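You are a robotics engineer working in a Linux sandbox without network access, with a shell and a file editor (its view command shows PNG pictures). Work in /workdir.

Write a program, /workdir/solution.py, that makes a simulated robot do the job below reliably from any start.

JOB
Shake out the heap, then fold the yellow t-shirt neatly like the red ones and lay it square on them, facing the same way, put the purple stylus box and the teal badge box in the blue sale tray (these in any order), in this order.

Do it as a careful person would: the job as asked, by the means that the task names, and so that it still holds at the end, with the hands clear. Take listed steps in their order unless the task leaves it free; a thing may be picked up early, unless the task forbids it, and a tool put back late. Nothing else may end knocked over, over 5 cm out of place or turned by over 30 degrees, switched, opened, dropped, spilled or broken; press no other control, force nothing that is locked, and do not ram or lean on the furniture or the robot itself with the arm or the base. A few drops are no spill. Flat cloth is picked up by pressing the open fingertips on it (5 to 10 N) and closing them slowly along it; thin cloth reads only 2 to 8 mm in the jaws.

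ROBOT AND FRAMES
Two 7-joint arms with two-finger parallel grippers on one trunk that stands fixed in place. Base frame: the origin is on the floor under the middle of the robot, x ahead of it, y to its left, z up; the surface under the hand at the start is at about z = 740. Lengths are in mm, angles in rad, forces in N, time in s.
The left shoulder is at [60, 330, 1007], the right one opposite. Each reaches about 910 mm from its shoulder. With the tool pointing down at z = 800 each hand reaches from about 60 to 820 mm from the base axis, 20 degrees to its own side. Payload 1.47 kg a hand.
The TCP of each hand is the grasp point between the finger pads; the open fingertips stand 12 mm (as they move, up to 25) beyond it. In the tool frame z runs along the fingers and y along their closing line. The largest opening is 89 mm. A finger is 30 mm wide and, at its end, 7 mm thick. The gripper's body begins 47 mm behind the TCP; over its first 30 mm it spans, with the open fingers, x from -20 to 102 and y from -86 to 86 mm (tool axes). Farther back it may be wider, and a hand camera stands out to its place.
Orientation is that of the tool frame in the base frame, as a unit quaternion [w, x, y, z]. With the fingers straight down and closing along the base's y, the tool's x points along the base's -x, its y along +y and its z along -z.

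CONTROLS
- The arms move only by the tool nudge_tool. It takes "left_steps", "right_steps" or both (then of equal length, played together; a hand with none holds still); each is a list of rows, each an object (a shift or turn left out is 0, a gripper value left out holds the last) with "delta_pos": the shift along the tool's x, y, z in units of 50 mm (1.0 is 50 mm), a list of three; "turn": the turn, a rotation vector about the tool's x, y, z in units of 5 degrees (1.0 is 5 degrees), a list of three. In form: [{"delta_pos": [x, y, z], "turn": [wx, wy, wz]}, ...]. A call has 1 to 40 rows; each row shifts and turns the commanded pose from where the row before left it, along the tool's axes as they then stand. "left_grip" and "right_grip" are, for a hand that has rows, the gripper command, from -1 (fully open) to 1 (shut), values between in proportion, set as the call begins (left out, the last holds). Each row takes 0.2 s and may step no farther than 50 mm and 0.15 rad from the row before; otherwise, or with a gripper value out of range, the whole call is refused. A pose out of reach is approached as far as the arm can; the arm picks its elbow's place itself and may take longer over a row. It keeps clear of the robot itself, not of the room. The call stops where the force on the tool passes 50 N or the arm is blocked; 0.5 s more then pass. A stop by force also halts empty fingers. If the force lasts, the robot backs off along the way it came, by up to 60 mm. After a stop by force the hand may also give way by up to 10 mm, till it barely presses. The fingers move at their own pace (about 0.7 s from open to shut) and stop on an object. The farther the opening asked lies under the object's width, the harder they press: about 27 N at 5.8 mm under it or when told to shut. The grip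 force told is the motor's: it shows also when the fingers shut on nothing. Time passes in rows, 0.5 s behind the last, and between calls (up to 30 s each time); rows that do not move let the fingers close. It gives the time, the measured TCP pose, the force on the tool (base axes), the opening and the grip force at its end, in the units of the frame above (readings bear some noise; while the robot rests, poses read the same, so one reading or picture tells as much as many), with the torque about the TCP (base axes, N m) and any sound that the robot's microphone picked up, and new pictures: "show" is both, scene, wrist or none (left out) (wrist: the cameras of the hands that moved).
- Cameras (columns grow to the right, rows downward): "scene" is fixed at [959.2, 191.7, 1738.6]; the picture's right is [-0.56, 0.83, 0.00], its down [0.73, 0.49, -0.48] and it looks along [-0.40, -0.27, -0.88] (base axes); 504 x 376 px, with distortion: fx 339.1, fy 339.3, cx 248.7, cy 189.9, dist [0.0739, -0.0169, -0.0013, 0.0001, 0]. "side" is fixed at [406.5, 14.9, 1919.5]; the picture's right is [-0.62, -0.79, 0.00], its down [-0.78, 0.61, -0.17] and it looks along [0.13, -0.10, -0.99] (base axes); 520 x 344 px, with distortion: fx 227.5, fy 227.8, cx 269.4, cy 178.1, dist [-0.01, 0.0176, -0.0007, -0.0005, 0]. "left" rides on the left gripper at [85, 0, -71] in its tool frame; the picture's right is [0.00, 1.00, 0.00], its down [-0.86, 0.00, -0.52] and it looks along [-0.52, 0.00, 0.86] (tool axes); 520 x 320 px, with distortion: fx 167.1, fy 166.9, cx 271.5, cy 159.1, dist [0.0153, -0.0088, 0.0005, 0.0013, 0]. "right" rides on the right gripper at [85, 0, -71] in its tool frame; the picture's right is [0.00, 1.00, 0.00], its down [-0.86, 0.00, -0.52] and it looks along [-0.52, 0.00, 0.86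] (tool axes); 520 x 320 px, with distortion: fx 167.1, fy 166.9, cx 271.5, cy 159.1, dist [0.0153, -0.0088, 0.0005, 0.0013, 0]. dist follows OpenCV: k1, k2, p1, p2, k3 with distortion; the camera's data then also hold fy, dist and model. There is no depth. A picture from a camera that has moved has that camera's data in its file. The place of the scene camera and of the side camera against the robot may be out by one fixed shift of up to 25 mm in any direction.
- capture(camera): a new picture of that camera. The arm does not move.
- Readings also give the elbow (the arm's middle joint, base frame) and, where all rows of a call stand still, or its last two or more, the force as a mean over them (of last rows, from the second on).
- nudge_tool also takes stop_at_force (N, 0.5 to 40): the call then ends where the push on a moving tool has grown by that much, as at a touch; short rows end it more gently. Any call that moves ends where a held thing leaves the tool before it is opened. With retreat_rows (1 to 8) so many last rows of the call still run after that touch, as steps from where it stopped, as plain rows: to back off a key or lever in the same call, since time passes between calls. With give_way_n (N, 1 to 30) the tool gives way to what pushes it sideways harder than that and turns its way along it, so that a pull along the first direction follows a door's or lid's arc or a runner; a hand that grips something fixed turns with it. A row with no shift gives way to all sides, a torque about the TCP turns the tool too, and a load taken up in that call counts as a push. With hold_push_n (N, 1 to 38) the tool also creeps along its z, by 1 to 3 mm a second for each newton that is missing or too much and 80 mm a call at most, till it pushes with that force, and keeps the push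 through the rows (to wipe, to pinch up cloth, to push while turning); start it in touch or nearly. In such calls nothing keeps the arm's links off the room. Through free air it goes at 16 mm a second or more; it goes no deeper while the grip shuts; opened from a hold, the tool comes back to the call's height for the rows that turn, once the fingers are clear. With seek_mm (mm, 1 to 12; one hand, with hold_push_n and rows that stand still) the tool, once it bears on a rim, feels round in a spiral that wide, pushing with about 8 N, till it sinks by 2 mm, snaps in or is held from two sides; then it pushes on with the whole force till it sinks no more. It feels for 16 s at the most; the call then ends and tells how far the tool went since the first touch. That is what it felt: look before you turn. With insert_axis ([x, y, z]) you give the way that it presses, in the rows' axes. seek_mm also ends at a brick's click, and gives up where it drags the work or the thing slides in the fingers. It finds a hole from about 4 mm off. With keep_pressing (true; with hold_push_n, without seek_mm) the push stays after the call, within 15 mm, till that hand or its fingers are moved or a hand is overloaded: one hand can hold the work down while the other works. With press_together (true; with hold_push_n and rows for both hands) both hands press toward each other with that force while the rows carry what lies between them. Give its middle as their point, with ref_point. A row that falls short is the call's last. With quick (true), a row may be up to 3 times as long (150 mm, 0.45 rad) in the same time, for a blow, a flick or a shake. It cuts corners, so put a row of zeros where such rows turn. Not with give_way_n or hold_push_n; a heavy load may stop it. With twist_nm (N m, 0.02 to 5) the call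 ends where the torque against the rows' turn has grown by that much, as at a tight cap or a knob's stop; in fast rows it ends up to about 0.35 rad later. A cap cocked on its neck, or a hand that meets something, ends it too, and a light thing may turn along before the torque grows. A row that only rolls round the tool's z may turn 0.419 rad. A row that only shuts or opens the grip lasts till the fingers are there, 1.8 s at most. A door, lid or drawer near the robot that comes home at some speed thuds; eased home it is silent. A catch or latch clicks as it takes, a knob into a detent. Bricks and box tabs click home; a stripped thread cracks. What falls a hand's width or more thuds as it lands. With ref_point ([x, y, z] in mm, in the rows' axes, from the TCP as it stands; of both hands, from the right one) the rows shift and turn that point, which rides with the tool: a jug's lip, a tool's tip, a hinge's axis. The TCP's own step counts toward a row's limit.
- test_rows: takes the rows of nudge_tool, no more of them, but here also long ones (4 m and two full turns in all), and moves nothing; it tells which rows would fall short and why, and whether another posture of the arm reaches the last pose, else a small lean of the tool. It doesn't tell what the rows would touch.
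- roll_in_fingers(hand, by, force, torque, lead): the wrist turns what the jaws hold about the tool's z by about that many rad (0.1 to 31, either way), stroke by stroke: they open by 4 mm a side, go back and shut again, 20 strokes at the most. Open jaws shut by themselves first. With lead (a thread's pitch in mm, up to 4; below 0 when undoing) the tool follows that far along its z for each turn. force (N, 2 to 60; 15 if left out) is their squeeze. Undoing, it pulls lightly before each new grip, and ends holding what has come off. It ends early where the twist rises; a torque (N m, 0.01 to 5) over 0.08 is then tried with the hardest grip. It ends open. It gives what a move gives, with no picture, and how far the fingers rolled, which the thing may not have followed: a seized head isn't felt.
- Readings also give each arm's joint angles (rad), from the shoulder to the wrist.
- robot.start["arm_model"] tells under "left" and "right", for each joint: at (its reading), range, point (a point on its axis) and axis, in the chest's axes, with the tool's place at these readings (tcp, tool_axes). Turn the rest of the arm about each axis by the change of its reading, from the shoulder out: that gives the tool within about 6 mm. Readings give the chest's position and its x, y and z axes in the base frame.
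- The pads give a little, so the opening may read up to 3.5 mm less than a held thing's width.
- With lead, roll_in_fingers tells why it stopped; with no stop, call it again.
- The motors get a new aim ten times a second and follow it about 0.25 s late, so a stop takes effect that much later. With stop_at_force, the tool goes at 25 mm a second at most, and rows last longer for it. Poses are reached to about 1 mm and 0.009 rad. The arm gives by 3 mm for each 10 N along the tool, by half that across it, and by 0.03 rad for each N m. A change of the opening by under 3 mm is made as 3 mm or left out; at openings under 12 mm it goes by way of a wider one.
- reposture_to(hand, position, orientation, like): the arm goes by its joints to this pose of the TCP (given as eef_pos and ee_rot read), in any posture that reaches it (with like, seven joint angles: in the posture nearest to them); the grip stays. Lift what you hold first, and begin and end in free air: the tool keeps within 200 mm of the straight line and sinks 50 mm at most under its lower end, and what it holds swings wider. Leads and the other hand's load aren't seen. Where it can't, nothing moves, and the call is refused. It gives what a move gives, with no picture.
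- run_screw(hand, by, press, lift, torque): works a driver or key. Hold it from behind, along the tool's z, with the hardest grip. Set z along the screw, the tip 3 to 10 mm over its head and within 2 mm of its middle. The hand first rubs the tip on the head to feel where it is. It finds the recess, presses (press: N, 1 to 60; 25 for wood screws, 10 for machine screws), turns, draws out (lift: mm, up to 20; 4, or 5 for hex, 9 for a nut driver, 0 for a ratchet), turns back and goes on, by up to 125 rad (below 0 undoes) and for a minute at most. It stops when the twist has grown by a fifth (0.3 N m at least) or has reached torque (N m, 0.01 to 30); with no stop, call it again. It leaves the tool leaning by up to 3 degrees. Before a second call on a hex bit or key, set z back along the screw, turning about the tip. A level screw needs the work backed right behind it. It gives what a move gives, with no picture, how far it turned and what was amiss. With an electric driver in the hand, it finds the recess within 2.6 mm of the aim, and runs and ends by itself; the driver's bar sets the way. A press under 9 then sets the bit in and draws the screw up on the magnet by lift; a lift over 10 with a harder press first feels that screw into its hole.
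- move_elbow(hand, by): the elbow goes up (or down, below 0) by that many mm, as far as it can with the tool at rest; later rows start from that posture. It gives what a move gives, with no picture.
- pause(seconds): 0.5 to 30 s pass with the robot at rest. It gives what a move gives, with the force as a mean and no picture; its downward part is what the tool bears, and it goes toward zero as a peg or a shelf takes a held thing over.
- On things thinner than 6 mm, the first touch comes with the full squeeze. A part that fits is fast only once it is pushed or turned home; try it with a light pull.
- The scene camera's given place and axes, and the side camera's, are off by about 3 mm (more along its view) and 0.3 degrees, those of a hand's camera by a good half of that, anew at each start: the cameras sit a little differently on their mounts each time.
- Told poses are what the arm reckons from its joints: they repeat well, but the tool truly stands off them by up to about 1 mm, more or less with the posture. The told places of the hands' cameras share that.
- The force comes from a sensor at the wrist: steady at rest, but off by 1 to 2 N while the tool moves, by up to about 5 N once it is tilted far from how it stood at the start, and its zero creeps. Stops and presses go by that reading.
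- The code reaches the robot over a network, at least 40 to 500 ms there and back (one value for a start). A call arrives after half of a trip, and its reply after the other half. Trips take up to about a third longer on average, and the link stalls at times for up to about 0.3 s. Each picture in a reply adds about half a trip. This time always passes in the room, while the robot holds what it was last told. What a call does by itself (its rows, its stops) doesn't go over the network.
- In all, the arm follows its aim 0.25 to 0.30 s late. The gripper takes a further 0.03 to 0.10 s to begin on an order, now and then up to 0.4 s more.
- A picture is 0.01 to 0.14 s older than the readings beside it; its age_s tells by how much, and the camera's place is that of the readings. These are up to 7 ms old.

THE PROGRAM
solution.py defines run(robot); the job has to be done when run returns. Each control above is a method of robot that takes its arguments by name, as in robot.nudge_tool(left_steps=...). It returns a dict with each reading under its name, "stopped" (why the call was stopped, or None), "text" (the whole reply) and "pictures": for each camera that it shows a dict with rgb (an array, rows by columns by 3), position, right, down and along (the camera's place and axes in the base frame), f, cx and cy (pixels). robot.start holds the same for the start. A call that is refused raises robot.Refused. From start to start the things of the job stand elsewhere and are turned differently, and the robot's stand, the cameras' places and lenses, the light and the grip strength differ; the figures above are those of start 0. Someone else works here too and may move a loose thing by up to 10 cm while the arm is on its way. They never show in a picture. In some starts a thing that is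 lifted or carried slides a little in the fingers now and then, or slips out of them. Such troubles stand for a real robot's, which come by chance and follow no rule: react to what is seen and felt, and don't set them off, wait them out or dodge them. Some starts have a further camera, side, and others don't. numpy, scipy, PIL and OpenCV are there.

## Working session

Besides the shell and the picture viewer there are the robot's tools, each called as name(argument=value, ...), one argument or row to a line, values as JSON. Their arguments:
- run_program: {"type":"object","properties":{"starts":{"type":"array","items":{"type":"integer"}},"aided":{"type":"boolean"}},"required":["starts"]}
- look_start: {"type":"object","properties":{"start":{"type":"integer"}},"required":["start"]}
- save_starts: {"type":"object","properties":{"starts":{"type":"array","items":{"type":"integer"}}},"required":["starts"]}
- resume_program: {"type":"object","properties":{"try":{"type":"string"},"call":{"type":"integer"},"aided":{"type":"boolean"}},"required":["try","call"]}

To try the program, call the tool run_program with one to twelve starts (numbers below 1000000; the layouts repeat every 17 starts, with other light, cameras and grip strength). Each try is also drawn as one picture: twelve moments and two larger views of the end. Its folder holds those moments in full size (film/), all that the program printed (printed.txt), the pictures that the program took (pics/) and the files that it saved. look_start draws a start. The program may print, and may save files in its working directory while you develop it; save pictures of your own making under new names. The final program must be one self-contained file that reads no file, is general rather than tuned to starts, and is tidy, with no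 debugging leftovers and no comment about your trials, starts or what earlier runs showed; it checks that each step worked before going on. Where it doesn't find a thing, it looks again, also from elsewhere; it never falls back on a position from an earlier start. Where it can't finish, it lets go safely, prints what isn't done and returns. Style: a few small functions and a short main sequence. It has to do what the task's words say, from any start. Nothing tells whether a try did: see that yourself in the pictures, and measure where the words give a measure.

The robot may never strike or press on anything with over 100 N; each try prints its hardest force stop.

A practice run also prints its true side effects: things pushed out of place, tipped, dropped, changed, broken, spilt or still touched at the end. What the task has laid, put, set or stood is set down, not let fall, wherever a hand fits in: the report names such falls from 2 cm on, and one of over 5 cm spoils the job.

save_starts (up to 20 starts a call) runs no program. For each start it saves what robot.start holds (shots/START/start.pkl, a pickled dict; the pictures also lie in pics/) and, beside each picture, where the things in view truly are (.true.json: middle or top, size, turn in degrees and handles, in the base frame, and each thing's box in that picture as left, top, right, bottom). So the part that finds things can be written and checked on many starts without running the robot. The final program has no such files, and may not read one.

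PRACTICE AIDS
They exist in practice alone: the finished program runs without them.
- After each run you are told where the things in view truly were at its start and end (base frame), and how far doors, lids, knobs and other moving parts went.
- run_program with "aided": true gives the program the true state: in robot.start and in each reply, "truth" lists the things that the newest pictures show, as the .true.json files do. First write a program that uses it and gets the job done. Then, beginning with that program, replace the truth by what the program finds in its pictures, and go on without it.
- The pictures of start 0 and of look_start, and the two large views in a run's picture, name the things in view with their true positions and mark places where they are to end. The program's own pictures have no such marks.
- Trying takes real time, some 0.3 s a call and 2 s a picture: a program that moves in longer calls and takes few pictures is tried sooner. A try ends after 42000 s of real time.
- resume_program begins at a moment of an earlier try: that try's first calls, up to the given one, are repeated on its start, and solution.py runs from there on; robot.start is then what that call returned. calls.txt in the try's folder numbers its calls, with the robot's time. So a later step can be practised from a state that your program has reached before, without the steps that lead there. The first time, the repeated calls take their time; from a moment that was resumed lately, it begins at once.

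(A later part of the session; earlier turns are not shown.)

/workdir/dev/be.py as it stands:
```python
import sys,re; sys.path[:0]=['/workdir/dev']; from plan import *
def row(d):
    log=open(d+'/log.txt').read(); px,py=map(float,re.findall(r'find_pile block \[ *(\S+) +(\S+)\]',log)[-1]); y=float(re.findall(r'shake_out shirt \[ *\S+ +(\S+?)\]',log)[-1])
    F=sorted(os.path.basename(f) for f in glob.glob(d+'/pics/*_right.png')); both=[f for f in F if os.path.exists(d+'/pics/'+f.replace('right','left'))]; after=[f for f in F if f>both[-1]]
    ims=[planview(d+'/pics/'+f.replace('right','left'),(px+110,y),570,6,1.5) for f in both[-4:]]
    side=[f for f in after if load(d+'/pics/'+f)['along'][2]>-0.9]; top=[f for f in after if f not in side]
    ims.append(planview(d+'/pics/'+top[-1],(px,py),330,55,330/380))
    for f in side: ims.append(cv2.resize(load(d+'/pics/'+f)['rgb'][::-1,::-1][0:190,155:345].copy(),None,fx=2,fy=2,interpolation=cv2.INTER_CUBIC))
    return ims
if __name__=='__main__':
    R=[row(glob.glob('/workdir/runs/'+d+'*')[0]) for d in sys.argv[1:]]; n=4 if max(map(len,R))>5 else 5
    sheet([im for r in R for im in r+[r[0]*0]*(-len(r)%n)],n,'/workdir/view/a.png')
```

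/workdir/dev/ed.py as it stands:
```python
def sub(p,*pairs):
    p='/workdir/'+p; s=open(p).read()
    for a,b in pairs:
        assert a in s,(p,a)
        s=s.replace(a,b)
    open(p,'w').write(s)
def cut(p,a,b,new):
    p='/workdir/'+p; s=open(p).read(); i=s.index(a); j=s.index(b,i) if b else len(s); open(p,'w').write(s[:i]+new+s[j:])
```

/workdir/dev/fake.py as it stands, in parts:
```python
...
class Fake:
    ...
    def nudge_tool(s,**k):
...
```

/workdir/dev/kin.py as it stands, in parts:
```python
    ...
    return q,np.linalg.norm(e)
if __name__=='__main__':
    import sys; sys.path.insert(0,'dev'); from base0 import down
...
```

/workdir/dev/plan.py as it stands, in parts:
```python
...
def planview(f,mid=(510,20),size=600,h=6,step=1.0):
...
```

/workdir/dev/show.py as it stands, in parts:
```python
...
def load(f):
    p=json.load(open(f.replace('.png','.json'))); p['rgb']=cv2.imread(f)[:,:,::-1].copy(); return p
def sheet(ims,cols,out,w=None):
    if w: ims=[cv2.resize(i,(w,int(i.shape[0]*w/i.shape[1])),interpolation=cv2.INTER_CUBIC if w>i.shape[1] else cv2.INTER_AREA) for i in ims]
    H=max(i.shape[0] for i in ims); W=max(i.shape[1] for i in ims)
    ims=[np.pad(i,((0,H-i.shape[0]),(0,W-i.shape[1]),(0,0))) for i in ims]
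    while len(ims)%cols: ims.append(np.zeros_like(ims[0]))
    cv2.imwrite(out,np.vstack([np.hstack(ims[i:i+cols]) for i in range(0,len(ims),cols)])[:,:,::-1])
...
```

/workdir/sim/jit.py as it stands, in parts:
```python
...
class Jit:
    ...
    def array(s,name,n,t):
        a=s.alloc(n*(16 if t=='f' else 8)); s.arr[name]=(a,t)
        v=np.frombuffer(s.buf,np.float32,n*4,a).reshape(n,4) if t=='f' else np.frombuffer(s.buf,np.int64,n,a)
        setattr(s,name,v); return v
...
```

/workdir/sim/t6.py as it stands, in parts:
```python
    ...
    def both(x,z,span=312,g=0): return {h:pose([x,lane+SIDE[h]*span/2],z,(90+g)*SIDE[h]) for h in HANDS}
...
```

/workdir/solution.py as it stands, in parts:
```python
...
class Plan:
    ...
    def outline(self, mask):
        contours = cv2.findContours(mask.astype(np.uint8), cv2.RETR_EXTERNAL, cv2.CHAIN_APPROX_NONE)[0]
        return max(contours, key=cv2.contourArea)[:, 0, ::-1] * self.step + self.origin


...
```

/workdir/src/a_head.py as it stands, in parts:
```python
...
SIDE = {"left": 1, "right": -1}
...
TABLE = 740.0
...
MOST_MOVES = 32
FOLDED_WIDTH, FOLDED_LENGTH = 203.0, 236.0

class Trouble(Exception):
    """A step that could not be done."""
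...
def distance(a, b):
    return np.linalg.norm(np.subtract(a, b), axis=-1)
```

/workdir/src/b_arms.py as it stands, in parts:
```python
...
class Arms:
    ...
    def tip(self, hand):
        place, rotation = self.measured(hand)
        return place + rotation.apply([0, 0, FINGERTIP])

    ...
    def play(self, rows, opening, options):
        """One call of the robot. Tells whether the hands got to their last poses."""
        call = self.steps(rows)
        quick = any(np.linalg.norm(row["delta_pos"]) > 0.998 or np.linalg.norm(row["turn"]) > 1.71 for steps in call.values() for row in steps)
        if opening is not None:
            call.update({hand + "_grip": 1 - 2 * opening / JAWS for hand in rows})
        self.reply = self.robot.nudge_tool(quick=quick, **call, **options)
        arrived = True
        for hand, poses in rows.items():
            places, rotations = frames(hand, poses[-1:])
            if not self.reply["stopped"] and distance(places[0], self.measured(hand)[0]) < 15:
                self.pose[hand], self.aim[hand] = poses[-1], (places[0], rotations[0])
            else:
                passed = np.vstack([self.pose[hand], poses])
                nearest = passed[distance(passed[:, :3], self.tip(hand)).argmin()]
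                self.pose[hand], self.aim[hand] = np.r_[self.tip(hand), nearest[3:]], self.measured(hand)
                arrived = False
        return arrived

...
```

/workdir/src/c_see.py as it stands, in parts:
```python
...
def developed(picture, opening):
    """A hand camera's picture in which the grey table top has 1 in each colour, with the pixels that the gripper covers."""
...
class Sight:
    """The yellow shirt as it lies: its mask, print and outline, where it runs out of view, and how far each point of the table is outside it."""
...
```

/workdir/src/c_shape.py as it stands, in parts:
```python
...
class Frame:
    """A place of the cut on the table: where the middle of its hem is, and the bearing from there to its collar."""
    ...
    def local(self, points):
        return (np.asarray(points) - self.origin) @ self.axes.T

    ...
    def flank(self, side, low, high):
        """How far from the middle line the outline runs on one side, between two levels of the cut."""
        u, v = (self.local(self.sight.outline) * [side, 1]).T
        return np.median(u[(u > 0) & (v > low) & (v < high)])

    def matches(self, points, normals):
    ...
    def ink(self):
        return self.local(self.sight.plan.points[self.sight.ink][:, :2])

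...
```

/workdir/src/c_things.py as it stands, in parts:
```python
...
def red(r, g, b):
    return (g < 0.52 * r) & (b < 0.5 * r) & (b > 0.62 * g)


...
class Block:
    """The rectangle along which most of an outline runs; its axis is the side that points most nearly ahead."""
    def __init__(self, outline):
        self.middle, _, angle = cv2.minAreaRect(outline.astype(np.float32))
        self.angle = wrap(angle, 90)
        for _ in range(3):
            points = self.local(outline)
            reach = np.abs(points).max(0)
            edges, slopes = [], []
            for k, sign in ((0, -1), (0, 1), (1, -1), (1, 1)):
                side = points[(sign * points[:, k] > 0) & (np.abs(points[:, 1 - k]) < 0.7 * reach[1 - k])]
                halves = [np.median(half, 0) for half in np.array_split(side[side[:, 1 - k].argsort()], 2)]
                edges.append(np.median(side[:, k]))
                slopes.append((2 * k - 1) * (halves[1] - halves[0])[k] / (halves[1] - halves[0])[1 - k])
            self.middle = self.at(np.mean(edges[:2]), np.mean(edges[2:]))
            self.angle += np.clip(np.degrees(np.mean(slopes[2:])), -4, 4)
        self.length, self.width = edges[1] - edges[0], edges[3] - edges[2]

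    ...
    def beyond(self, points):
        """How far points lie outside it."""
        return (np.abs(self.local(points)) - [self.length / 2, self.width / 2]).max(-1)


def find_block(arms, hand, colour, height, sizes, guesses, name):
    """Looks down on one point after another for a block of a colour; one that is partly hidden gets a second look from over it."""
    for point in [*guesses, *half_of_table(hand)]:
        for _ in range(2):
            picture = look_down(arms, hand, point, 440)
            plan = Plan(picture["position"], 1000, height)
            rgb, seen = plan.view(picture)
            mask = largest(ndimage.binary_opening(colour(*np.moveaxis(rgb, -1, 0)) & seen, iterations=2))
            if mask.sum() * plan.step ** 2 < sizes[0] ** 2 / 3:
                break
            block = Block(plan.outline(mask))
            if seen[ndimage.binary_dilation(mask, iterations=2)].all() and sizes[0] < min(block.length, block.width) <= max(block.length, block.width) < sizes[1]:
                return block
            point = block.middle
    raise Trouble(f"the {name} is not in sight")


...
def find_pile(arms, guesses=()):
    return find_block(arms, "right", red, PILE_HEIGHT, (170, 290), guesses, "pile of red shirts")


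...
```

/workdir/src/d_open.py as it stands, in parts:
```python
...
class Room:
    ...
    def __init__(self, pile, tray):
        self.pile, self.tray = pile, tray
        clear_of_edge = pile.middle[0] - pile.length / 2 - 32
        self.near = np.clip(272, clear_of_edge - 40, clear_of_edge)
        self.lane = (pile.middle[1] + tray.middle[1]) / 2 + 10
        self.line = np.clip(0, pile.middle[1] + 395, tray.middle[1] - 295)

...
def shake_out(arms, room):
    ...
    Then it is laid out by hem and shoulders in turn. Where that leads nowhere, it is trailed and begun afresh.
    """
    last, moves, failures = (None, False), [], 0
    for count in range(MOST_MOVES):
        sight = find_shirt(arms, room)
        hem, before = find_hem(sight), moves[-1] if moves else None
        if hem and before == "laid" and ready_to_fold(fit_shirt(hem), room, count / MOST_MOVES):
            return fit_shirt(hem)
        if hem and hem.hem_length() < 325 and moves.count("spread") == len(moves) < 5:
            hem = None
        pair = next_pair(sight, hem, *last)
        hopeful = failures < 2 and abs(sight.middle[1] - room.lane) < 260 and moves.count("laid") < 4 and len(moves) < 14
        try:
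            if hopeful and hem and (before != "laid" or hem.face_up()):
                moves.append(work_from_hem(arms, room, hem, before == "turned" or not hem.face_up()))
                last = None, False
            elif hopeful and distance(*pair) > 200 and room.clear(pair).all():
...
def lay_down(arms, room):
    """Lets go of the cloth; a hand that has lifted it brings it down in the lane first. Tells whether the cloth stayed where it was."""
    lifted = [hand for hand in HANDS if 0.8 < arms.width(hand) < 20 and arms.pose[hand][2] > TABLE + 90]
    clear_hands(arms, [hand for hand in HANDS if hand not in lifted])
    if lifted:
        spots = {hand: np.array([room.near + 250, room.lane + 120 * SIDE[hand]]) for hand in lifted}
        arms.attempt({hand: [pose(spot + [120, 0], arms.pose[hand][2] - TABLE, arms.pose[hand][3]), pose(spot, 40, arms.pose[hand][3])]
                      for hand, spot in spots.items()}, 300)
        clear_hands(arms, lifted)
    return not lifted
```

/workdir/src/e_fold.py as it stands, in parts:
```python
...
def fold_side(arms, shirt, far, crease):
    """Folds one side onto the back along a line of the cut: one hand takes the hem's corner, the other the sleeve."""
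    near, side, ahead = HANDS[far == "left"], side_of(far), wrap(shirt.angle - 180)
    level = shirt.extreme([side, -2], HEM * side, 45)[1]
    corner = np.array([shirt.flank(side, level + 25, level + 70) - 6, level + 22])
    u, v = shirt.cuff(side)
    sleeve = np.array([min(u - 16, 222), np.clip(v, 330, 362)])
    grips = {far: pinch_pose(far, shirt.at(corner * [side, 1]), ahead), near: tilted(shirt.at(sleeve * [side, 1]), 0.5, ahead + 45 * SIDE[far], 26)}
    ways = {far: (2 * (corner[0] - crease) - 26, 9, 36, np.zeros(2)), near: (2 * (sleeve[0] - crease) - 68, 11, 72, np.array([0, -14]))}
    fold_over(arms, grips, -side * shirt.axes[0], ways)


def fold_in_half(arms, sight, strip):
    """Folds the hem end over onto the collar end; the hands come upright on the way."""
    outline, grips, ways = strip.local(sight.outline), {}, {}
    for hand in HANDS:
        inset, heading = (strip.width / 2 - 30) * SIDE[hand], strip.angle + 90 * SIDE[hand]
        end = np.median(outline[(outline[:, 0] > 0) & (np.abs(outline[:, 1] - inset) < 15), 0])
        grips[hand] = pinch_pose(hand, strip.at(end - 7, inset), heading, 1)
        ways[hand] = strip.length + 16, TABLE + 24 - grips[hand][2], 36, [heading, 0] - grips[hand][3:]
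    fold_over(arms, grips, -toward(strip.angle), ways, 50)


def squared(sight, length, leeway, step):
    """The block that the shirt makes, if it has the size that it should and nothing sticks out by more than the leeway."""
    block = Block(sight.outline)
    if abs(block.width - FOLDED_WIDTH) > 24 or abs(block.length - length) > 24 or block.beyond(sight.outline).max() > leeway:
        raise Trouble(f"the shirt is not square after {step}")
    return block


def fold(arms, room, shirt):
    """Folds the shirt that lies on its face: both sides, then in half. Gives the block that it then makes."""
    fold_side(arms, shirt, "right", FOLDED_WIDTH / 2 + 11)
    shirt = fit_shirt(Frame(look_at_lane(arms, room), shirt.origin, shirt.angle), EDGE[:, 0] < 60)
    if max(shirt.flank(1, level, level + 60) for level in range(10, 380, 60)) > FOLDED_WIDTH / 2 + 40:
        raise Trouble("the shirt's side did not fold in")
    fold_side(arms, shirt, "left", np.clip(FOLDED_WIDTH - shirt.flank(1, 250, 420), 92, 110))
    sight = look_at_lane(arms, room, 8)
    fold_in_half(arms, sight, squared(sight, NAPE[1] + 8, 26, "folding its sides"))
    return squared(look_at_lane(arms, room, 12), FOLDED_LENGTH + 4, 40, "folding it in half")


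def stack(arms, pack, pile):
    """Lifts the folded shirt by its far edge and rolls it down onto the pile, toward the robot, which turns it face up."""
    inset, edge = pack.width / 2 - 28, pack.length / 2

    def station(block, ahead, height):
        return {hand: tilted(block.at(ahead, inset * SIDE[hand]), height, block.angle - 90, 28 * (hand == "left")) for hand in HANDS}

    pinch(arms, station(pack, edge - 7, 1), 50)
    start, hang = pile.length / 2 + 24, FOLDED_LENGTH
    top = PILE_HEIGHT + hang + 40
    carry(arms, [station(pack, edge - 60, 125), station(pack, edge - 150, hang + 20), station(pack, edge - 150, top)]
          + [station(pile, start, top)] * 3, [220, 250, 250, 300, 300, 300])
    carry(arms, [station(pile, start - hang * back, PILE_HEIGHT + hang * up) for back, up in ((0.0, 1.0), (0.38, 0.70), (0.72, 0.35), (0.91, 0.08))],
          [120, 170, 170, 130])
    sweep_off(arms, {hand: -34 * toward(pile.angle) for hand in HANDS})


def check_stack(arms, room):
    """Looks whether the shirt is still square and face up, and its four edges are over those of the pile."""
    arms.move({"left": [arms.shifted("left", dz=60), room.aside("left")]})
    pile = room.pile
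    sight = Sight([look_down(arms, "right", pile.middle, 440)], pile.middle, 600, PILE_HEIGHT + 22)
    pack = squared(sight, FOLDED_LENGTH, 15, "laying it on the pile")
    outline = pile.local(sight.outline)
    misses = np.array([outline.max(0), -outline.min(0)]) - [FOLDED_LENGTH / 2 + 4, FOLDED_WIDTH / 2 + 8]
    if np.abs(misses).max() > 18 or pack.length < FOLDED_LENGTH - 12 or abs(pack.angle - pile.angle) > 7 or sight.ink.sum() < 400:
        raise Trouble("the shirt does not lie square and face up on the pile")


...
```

```bash
cd /workdir; python3 dev/be.py 020_start35 020_start37 020_start38 020_start46 020_start50; python3 -c "
import cv2; a=cv2.imread('view/a.png'); print(a.shape)
H=380; rows=[a[i*2*H:(i*2+2)*H] for i in range(5)]
import numpy as np
out=[np.hstack([r[:H,380:],r[H:,:380*3]]) for r in rows]
cv2.imwrite('view/a.png',cv2.resize(np.vstack(out),None,fx=0.8,fy=0.8,interpolation=cv2.INTER_AREA))"; grep -B6 -A10 '^!! pinch' runs/020_start38/log.txt | grep -v '^      {' | cut -c1-260
```

```text
(1100, 1100, 3)
>> spread   ([534,-98] [290,-358])
>> pinch  {left:[522,-91,740,-31,0] right:[293,-344,740,-100,0]} 40
42 08:47 pinch<spread r8 t=132.5 real=24 L[521,-90,766] F[0,0,4] w40.3 R[296,-348,765] F[0,-2,4] w39.7
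43 08:48 pinch<spread r2 t=133.5 real=30 L[520,-90,767] F[0,0,2] w30.4 R[294,-348,765] F[0,0,2] w4.5 STOP stopped in row 1 (right hand): the force on the tool passed its limit at 50 N (the readings are from after the
!! pinch Trouble('an arm was held up: stopped in row 1 (right hand): the force on the tool passed its limit at 50 N (the readings are from after the stop); the commanded pose is now the measured one')
!! spread Trouble('an arm was held up: stopped in row 1 (right hand): the force on the tool passed its limit at 50 N (the readings are from after the stop); the commanded pose is now the measured one')
TROUBLE Trouble('an arm was held up: stopped in row 1 (right hand): the force on the tool passed its limit at 50 N (the readings are from after the stop); the commanded pose is now the measured one')
>> lay_down  
44 08:49 clear_hands<lay_down r6 t=136.0 real=75 L[521,-89,984] F[0,0,0] w59.5
45 08:50 clear_hands<lay_down r6 t=137.9 real=41 R[295,-348,985] F[0,0,0] w59.5
46 08:50 unwind<clear_hands r0 t=140.5 real=14 L[451,330,1050] F[1,0,0] w59.5 R[295,-348,985] F[0,0,0] w59.5
47 08:50 unwind<clear_hands r0 t=142.9 real=8 L[451,329,1050] F[0,0,0] w59.5 R[450,-330,1050] F[0,0,0] w59.5Traceback (most recent call last):
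  File "/workdir/dev/be.py", line 11, in <module>
    R=[row(glob.glob('/workdir/runs/'+d+'*')[0]) for d in sys.argv[1:]]; n=4 if max(map(len,R))>5 else 5
       ~~~^^^^^^^^^^^^^^^^^^^^^^^^^^^^^^^^^^^^^^
  File "/workdir/dev/be.py", line 7, in row
    ims.append(planview(d+'/pics/'+top[-1],(px,py),330,55,330/380))
                                   ~~~^^^^
IndexError: list index out of range
Traceback (most recent call last):
  File "<string>", line 5, in <module>
    out=[np.hstack([r[:H,380:],r[H:,:380*3]]) for r in rows]
         ~~~~~~~~~^^^^^^^^^^^^^^^^^^^^^^^^^^^
ValueError: all the input array dimensions except for the concatenation axis must match exactly, but along dimension 0, the array at index 0 has size 340 and the array at index 1 has size 0
```

View /workdir/view/a.png

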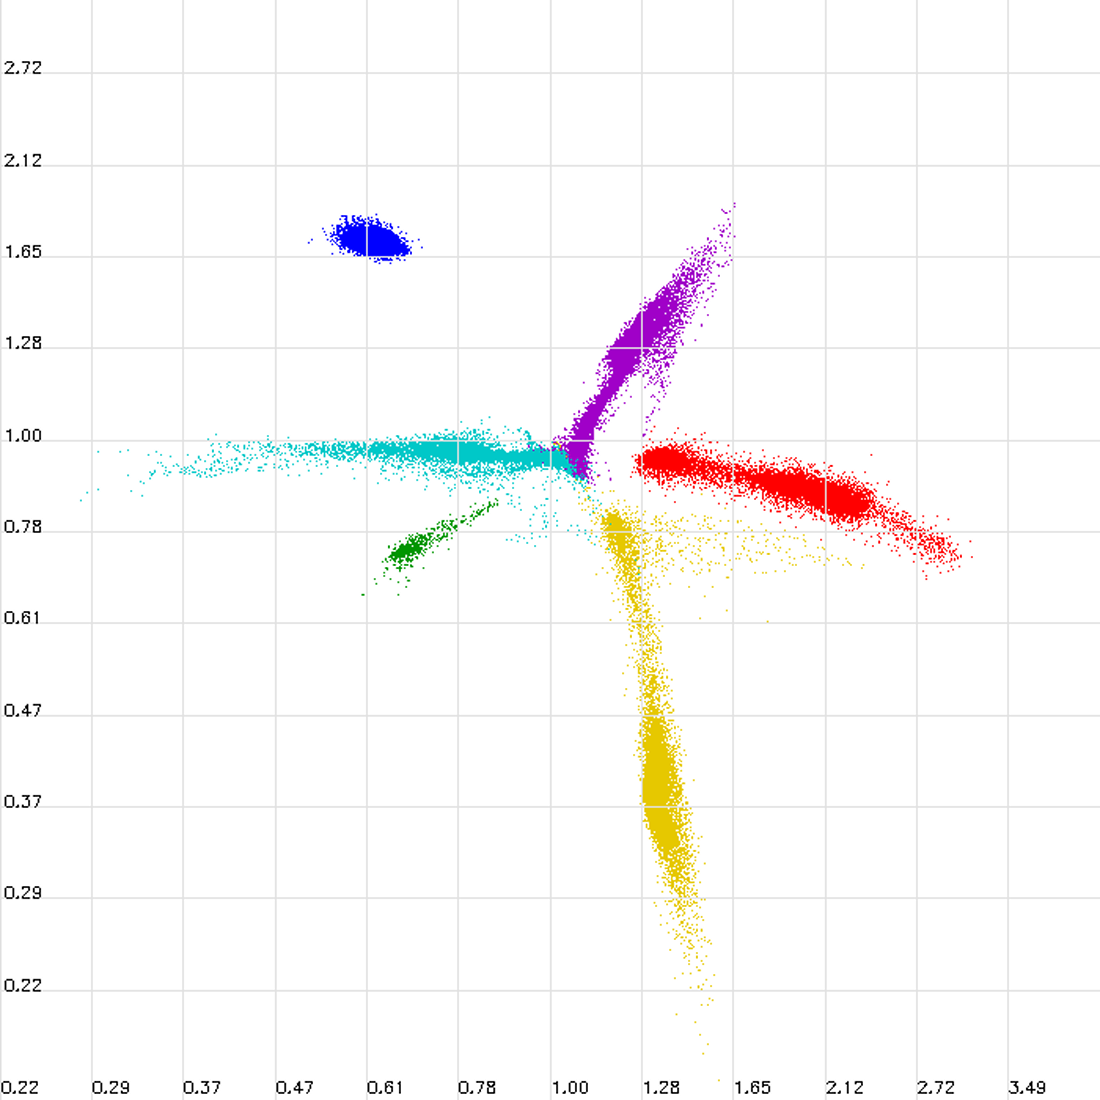

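```bash
cd /workdir; for d in runs/020*; do echo $d $(ls $d/pics/*.png | wc -l) $(ls $d/pics/*.png | xargs -n1 basename | tail -14 | sed 's/.png//' | tr '\n' ' '); done; ls runs/020_start35; grep -c photograph runs/020_start35/log.txt; df -h /workdir | tail -1
```

```text
runs/020_start35 39 090_left 090_right 096_left 096_right 102_left 102_right 108_left 108_right 114_left 114_right 115_right 123_right 125_right 126_right
runs/020_start37 34 064_left 064_right 071_left 071_right 077_left 077_right 084_left 084_right 090_left 090_right 091_right 100_right 101_right 102_right
runs/020_start38 38 086_left 086_right 093_left 093_right 099_left 099_right 105_left 105_right 111_left 111_right 112_right 120_right 122_right 123_right
runs/020_start42 21 006_right 009_right 017_left 017_right 027_left 027_right 034_left 034_right 042_left 042_right 049_left 049_right 056_left 056_right
runs/020_start46 25 028_left 028_right 036_left 036_right 043_left 043_right 049_left 049_right 056_left 056_right 057_right 067_right 068_right 069_right
runs/020_start50 25 029_left 029_right 036_left 036_right 044_left 044_right 050_left 050_right 057_left 057_right 058_right 068_right 069_right 070_right
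calls.txt
film
film.png
log.txt
pics
printed.txt
solution.py
21
/dev/vda        252G  2.0G   80G   3% /
```

```bash
cd /workdir; cat > dev/be.py <<'E'
import sys,re; sys.path[:0]=['/workdir/dev']; from plan import *
def row(d,sides=True):
    log=open(d+'/log.txt').read(); px,py=map(float,re.findall(r'find_pile block \[ *(\S+) +(\S+)\]',log)[-1]); y=float(re.findall(r'shake_out shirt \[ *\S+ +(\S+?)\]',log)[-1])
    F=sorted(os.path.basename(f) for f in glob.glob(d+'/pics/*_right.png')); both=[f for f in F if os.path.exists(d+'/pics/'+f.replace('right','left'))]; after=[f for f in F if f>both[-1]]
    ims=[planview(d+'/pics/'+f.replace('right','left'),(px+110,y),570,6,570/320) for f in both[-3:]]
    ims.append(planview(d+'/pics/'+after[1],(px,py),320,55,1))
    for f in after[2:4]: ims.append(cv2.resize(load(d+'/pics/'+f)['rgb'][::-1,::-1][0:190,155:345].copy(),(320,320),interpolation=cv2.INTER_CUBIC))
    return [im[:320,:320] for im in ims]
if __name__=='__main__':
    R=[row(glob.glob('/workdir/runs/'+d+'*')[0]) for d in sys.argv[1:]]; n=max(map(len,R))
    sheet([im for r in R for im in r+[r[0]*0]*(-len(r)%n)],n,'/workdir/view/a.png')
E
python3 dev/be.py 020_start35 020_start37 020_start38 020_start46 020_start50
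```

```text
(no output)
```

View /workdir/view/a.png

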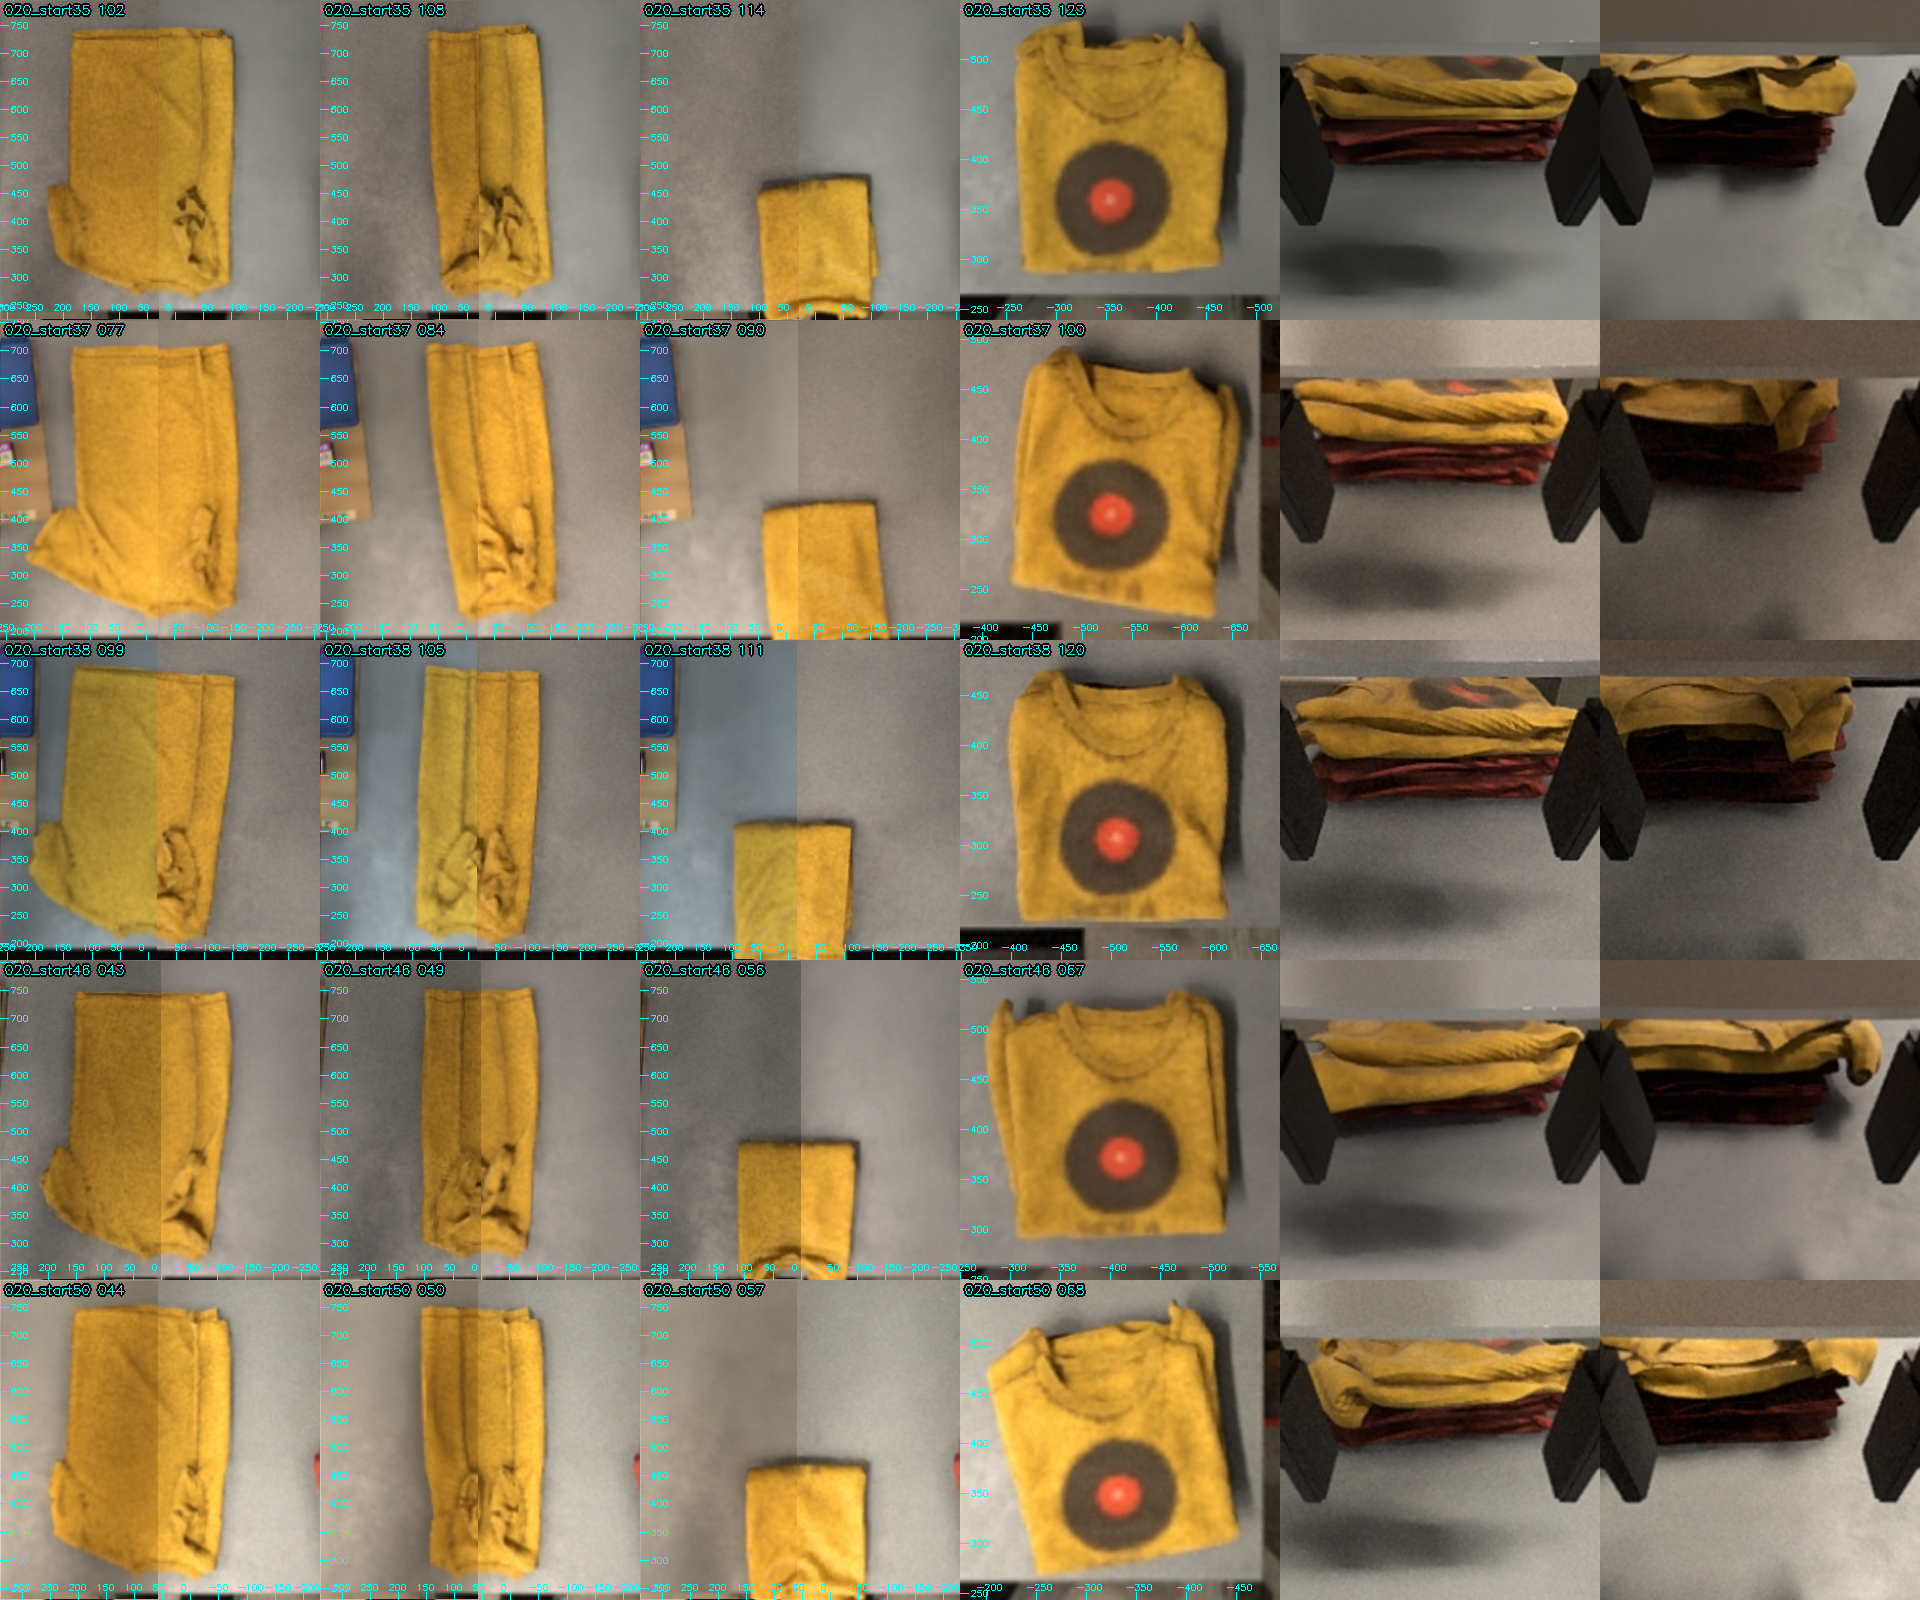

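```bash
cd /workdir; cat > dev/cr.py <<'E'
import sys,re; sys.path[:0]=['/workdir/dev']; from plan import *
for d in sys.argv[1:]:
    log=open(d+'/log.txt').read(); m=re.findall(r'shake_out shirt \[ *(\S+) +(\S+?)\] (\S+)',log)
    if not m: continue
    x,y,a=map(float,m[-1])
    F=sorted(os.path.basename(f) for f in glob.glob(d+'/pics/*_right.png')); both=[f for f in F if os.path.exists(d+'/pics/'+f.replace('right','left'))]
    o=[]
    for f,h in zip(both[-4:-1],(4,4,8)):
        s=Sight([developed(load(d+'/pics/'+q),89) for q in (f,f.replace('right','left'))],[500,0],1000,h); fr=Frame(s,np.array([x,y]),a)
        o.append(' '.join(f"{fr.flank(-1,v-25,v+25):.0f}/{fr.flank(1,v-25,v+25):.0f}" for v in (40,220,310,400)))
    print(d[5:],*o,re.findall(r'cuffs (.*)',re.findall(r'shake_out shirt.*',log)[-1])[0].replace('.',''),sep=' | ')
E
python3 dev/cr.py runs/020*
```

```text
020_start35 | 173/169 173/173 211/209 181/194 | 153/127 161/121 203/115 172/116 | 85/99 85/104 79/107 77/117 | [211 322] [215 354]
020_start37 | 174/171 173/173 235/187 189/187 | 157/124 157/129 223/121 182/114 | 91/104 86/118 77/113 66/111 | [264 355] [201 386]
020_start38 | 178/173 176/178 212/219 185/192 | 156/134 160/128 208/119 169/113 | 94/109 96/113 91/110 91/107 | [218 348] [221 320]
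020_start42 | 172/173 173/174 217/234 193/195 | 154/127 164/122 223/117 170/117 | 84/110 88/113 85/115 84/122 | [249 353] [252 332]
020_start46 | 174/174 175/171 206/204 179/190 | 150/124 159/119 204/104 162/96 | 96/100 103/103 100/94 102/88 | [216 357] [207 303]
020_start50 | 171/174 177/173 202/208 178/189 | 155/123 165/121 196/110 162/103 | 101/109 98/113 88/106 91/103 | [204 326] [216 372]
```

```bash
cd /workdir; PYTHONPATH=dev python3 - <<'E'
from ed import *
sub('src/a_head.py',('203.0, 236.0','207.0, 234.0'))
sub('src/b_arms.py',('''        self.reply = self.robot.nudge_tool(quick=quick, **call, **options)
''','''        try:
            self.reply = self.robot.nudge_tool(quick=quick, **call, **options)
        except self.robot.Refused:
            return False
'''))
sub('src/c_shape.py',('''        return np.median(u[(u > 0) & (v > low) & (v < high)])
''','''        between = (u > 0) & (v > low) & (v < high)
        if not between.any():
            raise Trouble("the shirt is no longer where it was laid")
        return np.median(u[between])
'''))
sub('src/c_things.py',('''                halves = [''','''                if len(side) < 4:
                    raise Trouble("what should be square has lost its shape")
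                halves = ['''))
sub('src/d_open.py',('np.clip(272, clear_of_edge - 40, clear_of_edge)','np.clip(282, clear_of_edge - 32, clear_of_edge)'),
('moves.count("spread") == len(moves) < 5','set(moves) <= {"spread"} and len(moves) < 5'),
('''        spots = {hand: np.array([room.near + 250, room.lane + 120 * SIDE[hand]]) for hand in lifted}
''','''        span = min(240, distance(arms.tip("left"), arms.tip("right")))
        spots = {hand: np.array([room.near + 250, room.lane + span / 2 * SIDE[hand]]) for hand in lifted}
'''))
sub('src/e_fold.py',('strip.length + 16, TABLE + 24','strip.length, TABLE + 24'),
('crease) - 26, 9','crease) - 22, 9'),('crease) - 68, 11','crease) - 76, 11'),
('FOLDED_WIDTH / 2 + 11)','FOLDED_WIDTH / 2 + 9)'),
('250, 420), 92, 110)','250, 420), 92, 112)'),
('abs(block.length - length) > 24','abs(block.length - length) > leeway'),
('FOLDED_LENGTH + 4, 40, "folding it in half"','FOLDED_LENGTH, 42, "folding it in half"'),
('pile.length / 2 + 24, FOLDED_LENGTH','pile.length / 2 + 14, FOLDED_LENGTH'),
('((0.0, 1.0), (0.38, 0.70), (0.72, 0.35), (0.91, 0.08))','((0.0, 1.0), (0.37, 0.70), (0.70, 0.35), (0.88, 0.08))'))
cut('src/e_fold.py','    outline = pile.local(sight.outline)\n    misses','        raise Trouble("the shirt does not lie square','''    outline, (rgb, seen) = pile.local(sight.outline), sight.views[0]
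    misses = np.array([outline.max(0), -outline.min(0)]) - [FOLDED_LENGTH / 2 + 4, FOLDED_WIDTH / 2 + 6]
    bare = red(*np.moveaxis(rgb, -1, 0)) & seen & ~sight.mask & (pile.beyond(sight.plan.points[..., :2]) < 60)
    askew = np.abs(misses).max() > 18 or abs(pack.angle - pile.angle) > 7 or ndimage.binary_erosion(bare, iterations=5).any()
    if askew or sight.ink.sum() < 400:
''')
E
cat src/?_*.py > solution.py; python3 -c "import solution"; sed -n '/^def squared/,/^def put_shirt/p' src/e_fold.py
cat > dev/ck.py <<'E'
import sys,re; sys.path[:0]=['/workdir/dev']; from plan import *
for d in sys.argv[1:]:
    F=sorted(os.path.basename(f) for f in glob.glob(d+'/pics/*_right.png')); both=[f for f in F if os.path.exists(d+'/pics/'+f.replace('right','left'))]; after=[f for f in F if f>both[-1]]
    if len(after)<2: continue
    P=[developed(load(d+'/pics/'+f),89) for f in after[:2]]
    G['look_down']=lambda *a:P[0]; pile=find_pile(None)
    G['look_down']=lambda *a:P[1]
    class A:
        def move(s,*a): pass
        def shifted(s,*a,**k): pass
    class R:
        def aside(s,h): pass
    r=R(); r.pile=pile; s=Sight([P[1]],pile.middle,600,63); o=pile.local(s.outline); b=Block(s.outline)
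    try: check_stack(A(),r); v='ok'
    except Trouble as e: v=e
    print(d,o.max(0).round(),o.min(0).round(),round(b.length),round(b.width),round(b.beyond(s.outline).max()),s.ink.sum(),v)
E
python3 dev/ck.py runs/020*
```

```text
def squared(sight, length, leeway, step):
    """The block that the shirt makes, if it has the size that it should and nothing sticks out by more than the leeway."""
    block = Block(sight.outline)
    if abs(block.width - FOLDED_WIDTH) > 24 or abs(block.length - length) > leeway or block.beyond(sight.outline).max() > leeway:
        raise Trouble(f"the shirt is not square after {step}")
    return block


def fold(arms, room, shirt):
    """Folds the shirt that lies on its face: both sides, then in half. Gives the block that it then makes."""
    fold_side(arms, shirt, "right", FOLDED_WIDTH / 2 + 9)
    shirt = fit_shirt(Frame(look_at_lane(arms, room), shirt.origin, shirt.angle), EDGE[:, 0] < 60)
    if max(shirt.flank(1, level, level + 60) for level in range(10, 380, 60)) > FOLDED_WIDTH / 2 + 40:
        raise Trouble("the shirt's side did not fold in")
    fold_side(arms, shirt, "left", np.clip(FOLDED_WIDTH - shirt.flank(1, 250, 420), 92, 112))
    sight = look_at_lane(arms, room, 8)
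    fold_in_half(arms, sight, squared(sight, NAPE[1] + 8, 26, "folding its sides"))
    return squared(look_at_lane(arms, room, 12), FOLDED_LENGTH, 42, "folding it in half")


def stack(arms, pack, pile):
    """Lifts the folded shirt by its far edge and rolls it down onto the pile, toward the robot, which turns it face up."""
    inset, edge = pack.width / 2 - 28, pack.length / 2

    def station(block, ahead, height):
        return {hand: tilted(block.at(ahead, inset * SIDE[hand]), height, block.angle - 90, 28 * (hand == "left")) for hand in HANDS}

    pinch(arms, station(pack, edge - 7, 1), 50)
    start, hang = pile.length / 2 + 14, FOLDED_LENGTH
    top = PILE_HEIGHT + hang + 40
    carry(arms, [station(pack, edge - 60, 125), station(pack, edge - 150, hang + 20), station(pack, edge - 150, top)]
          + [station(pile, start, top)] * 3, [220, 250, 250, 300, 300, 300])
    carry(arms, [station(pile, start - hang * back, PILE_HEIGHT + hang * up) for back, up in ((0.0, 1.0), (0.37, 0.70), (0.70, 0.35), (0.88, 0.08))],
          [120, 170, 170, 130])
    sweep_off(arms, {hand: -34 * toward(pile.angle) for hand in HANDS})


def check_stack(arms, room):
    """Looks whether the shirt is still square and face up, and its four edges are over those of the pile."""
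    arms.move({"left": [arms.shifted("left", dz=60), room.aside("left")]})
    pile = room.pile
    sight = Sight([look_down(arms, "right", pile.middle, 440)], pile.middle, 600, PILE_HEIGHT + 22)
    pack = squared(sight, FOLDED_LENGTH, 15, "laying it on the pile")
    outline, (rgb, seen) = pile.local(sight.outline), sight.views[0]
    misses = np.array([outline.max(0), -outline.min(0)]) - [FOLDED_LENGTH / 2 + 4, FOLDED_WIDTH / 2 + 6]
    bare = red(*np.moveaxis(rgb, -1, 0)) & seen & ~sight.mask & (pile.beyond(sight.plan.points[..., :2]) < 60)
    askew = np.abs(misses).max() > 18 or abs(pack.angle - pile.angle) > 7 or ndimage.binary_erosion(bare, iterations=5).any()
    if askew or sight.ink.sum() < 400:
        raise Trouble("the shirt does not lie square and face up on the pile")


def put_shirt_away(arms):
runs/020_start35 [137.  99.] [-109. -109.] 227 202 15 2237 ok
runs/020_start37 [126. 101.] [-126. -116.] 228 208 13 2171 ok
runs/020_start38 [131. 104.] [-116. -111.] 229 206 14 2270 ok
runs/020_start46 [123. 125.] [-114. -109.] 221 222 18 2225 the shirt is not square after laying it on the pile
runs/020_start50 [124. 117.] [-118. -109.] 228 212 13 2201 ok
```

```bash
cd /workdir; cat src/?_*.py | diff - solution.py && echo same; wc -l solution.py; ls runs | tail -20
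```

```text
same
1057 solution.py
017_start49
017_start50
019_start100
019_start103
019_start105
019_start107
019_start108
019_start109
019_start112
019_start114
019_start115
019_start116
019_start38
019_start42
020_start35
020_start37
020_start38
020_start42
020_start46
020_start50
```

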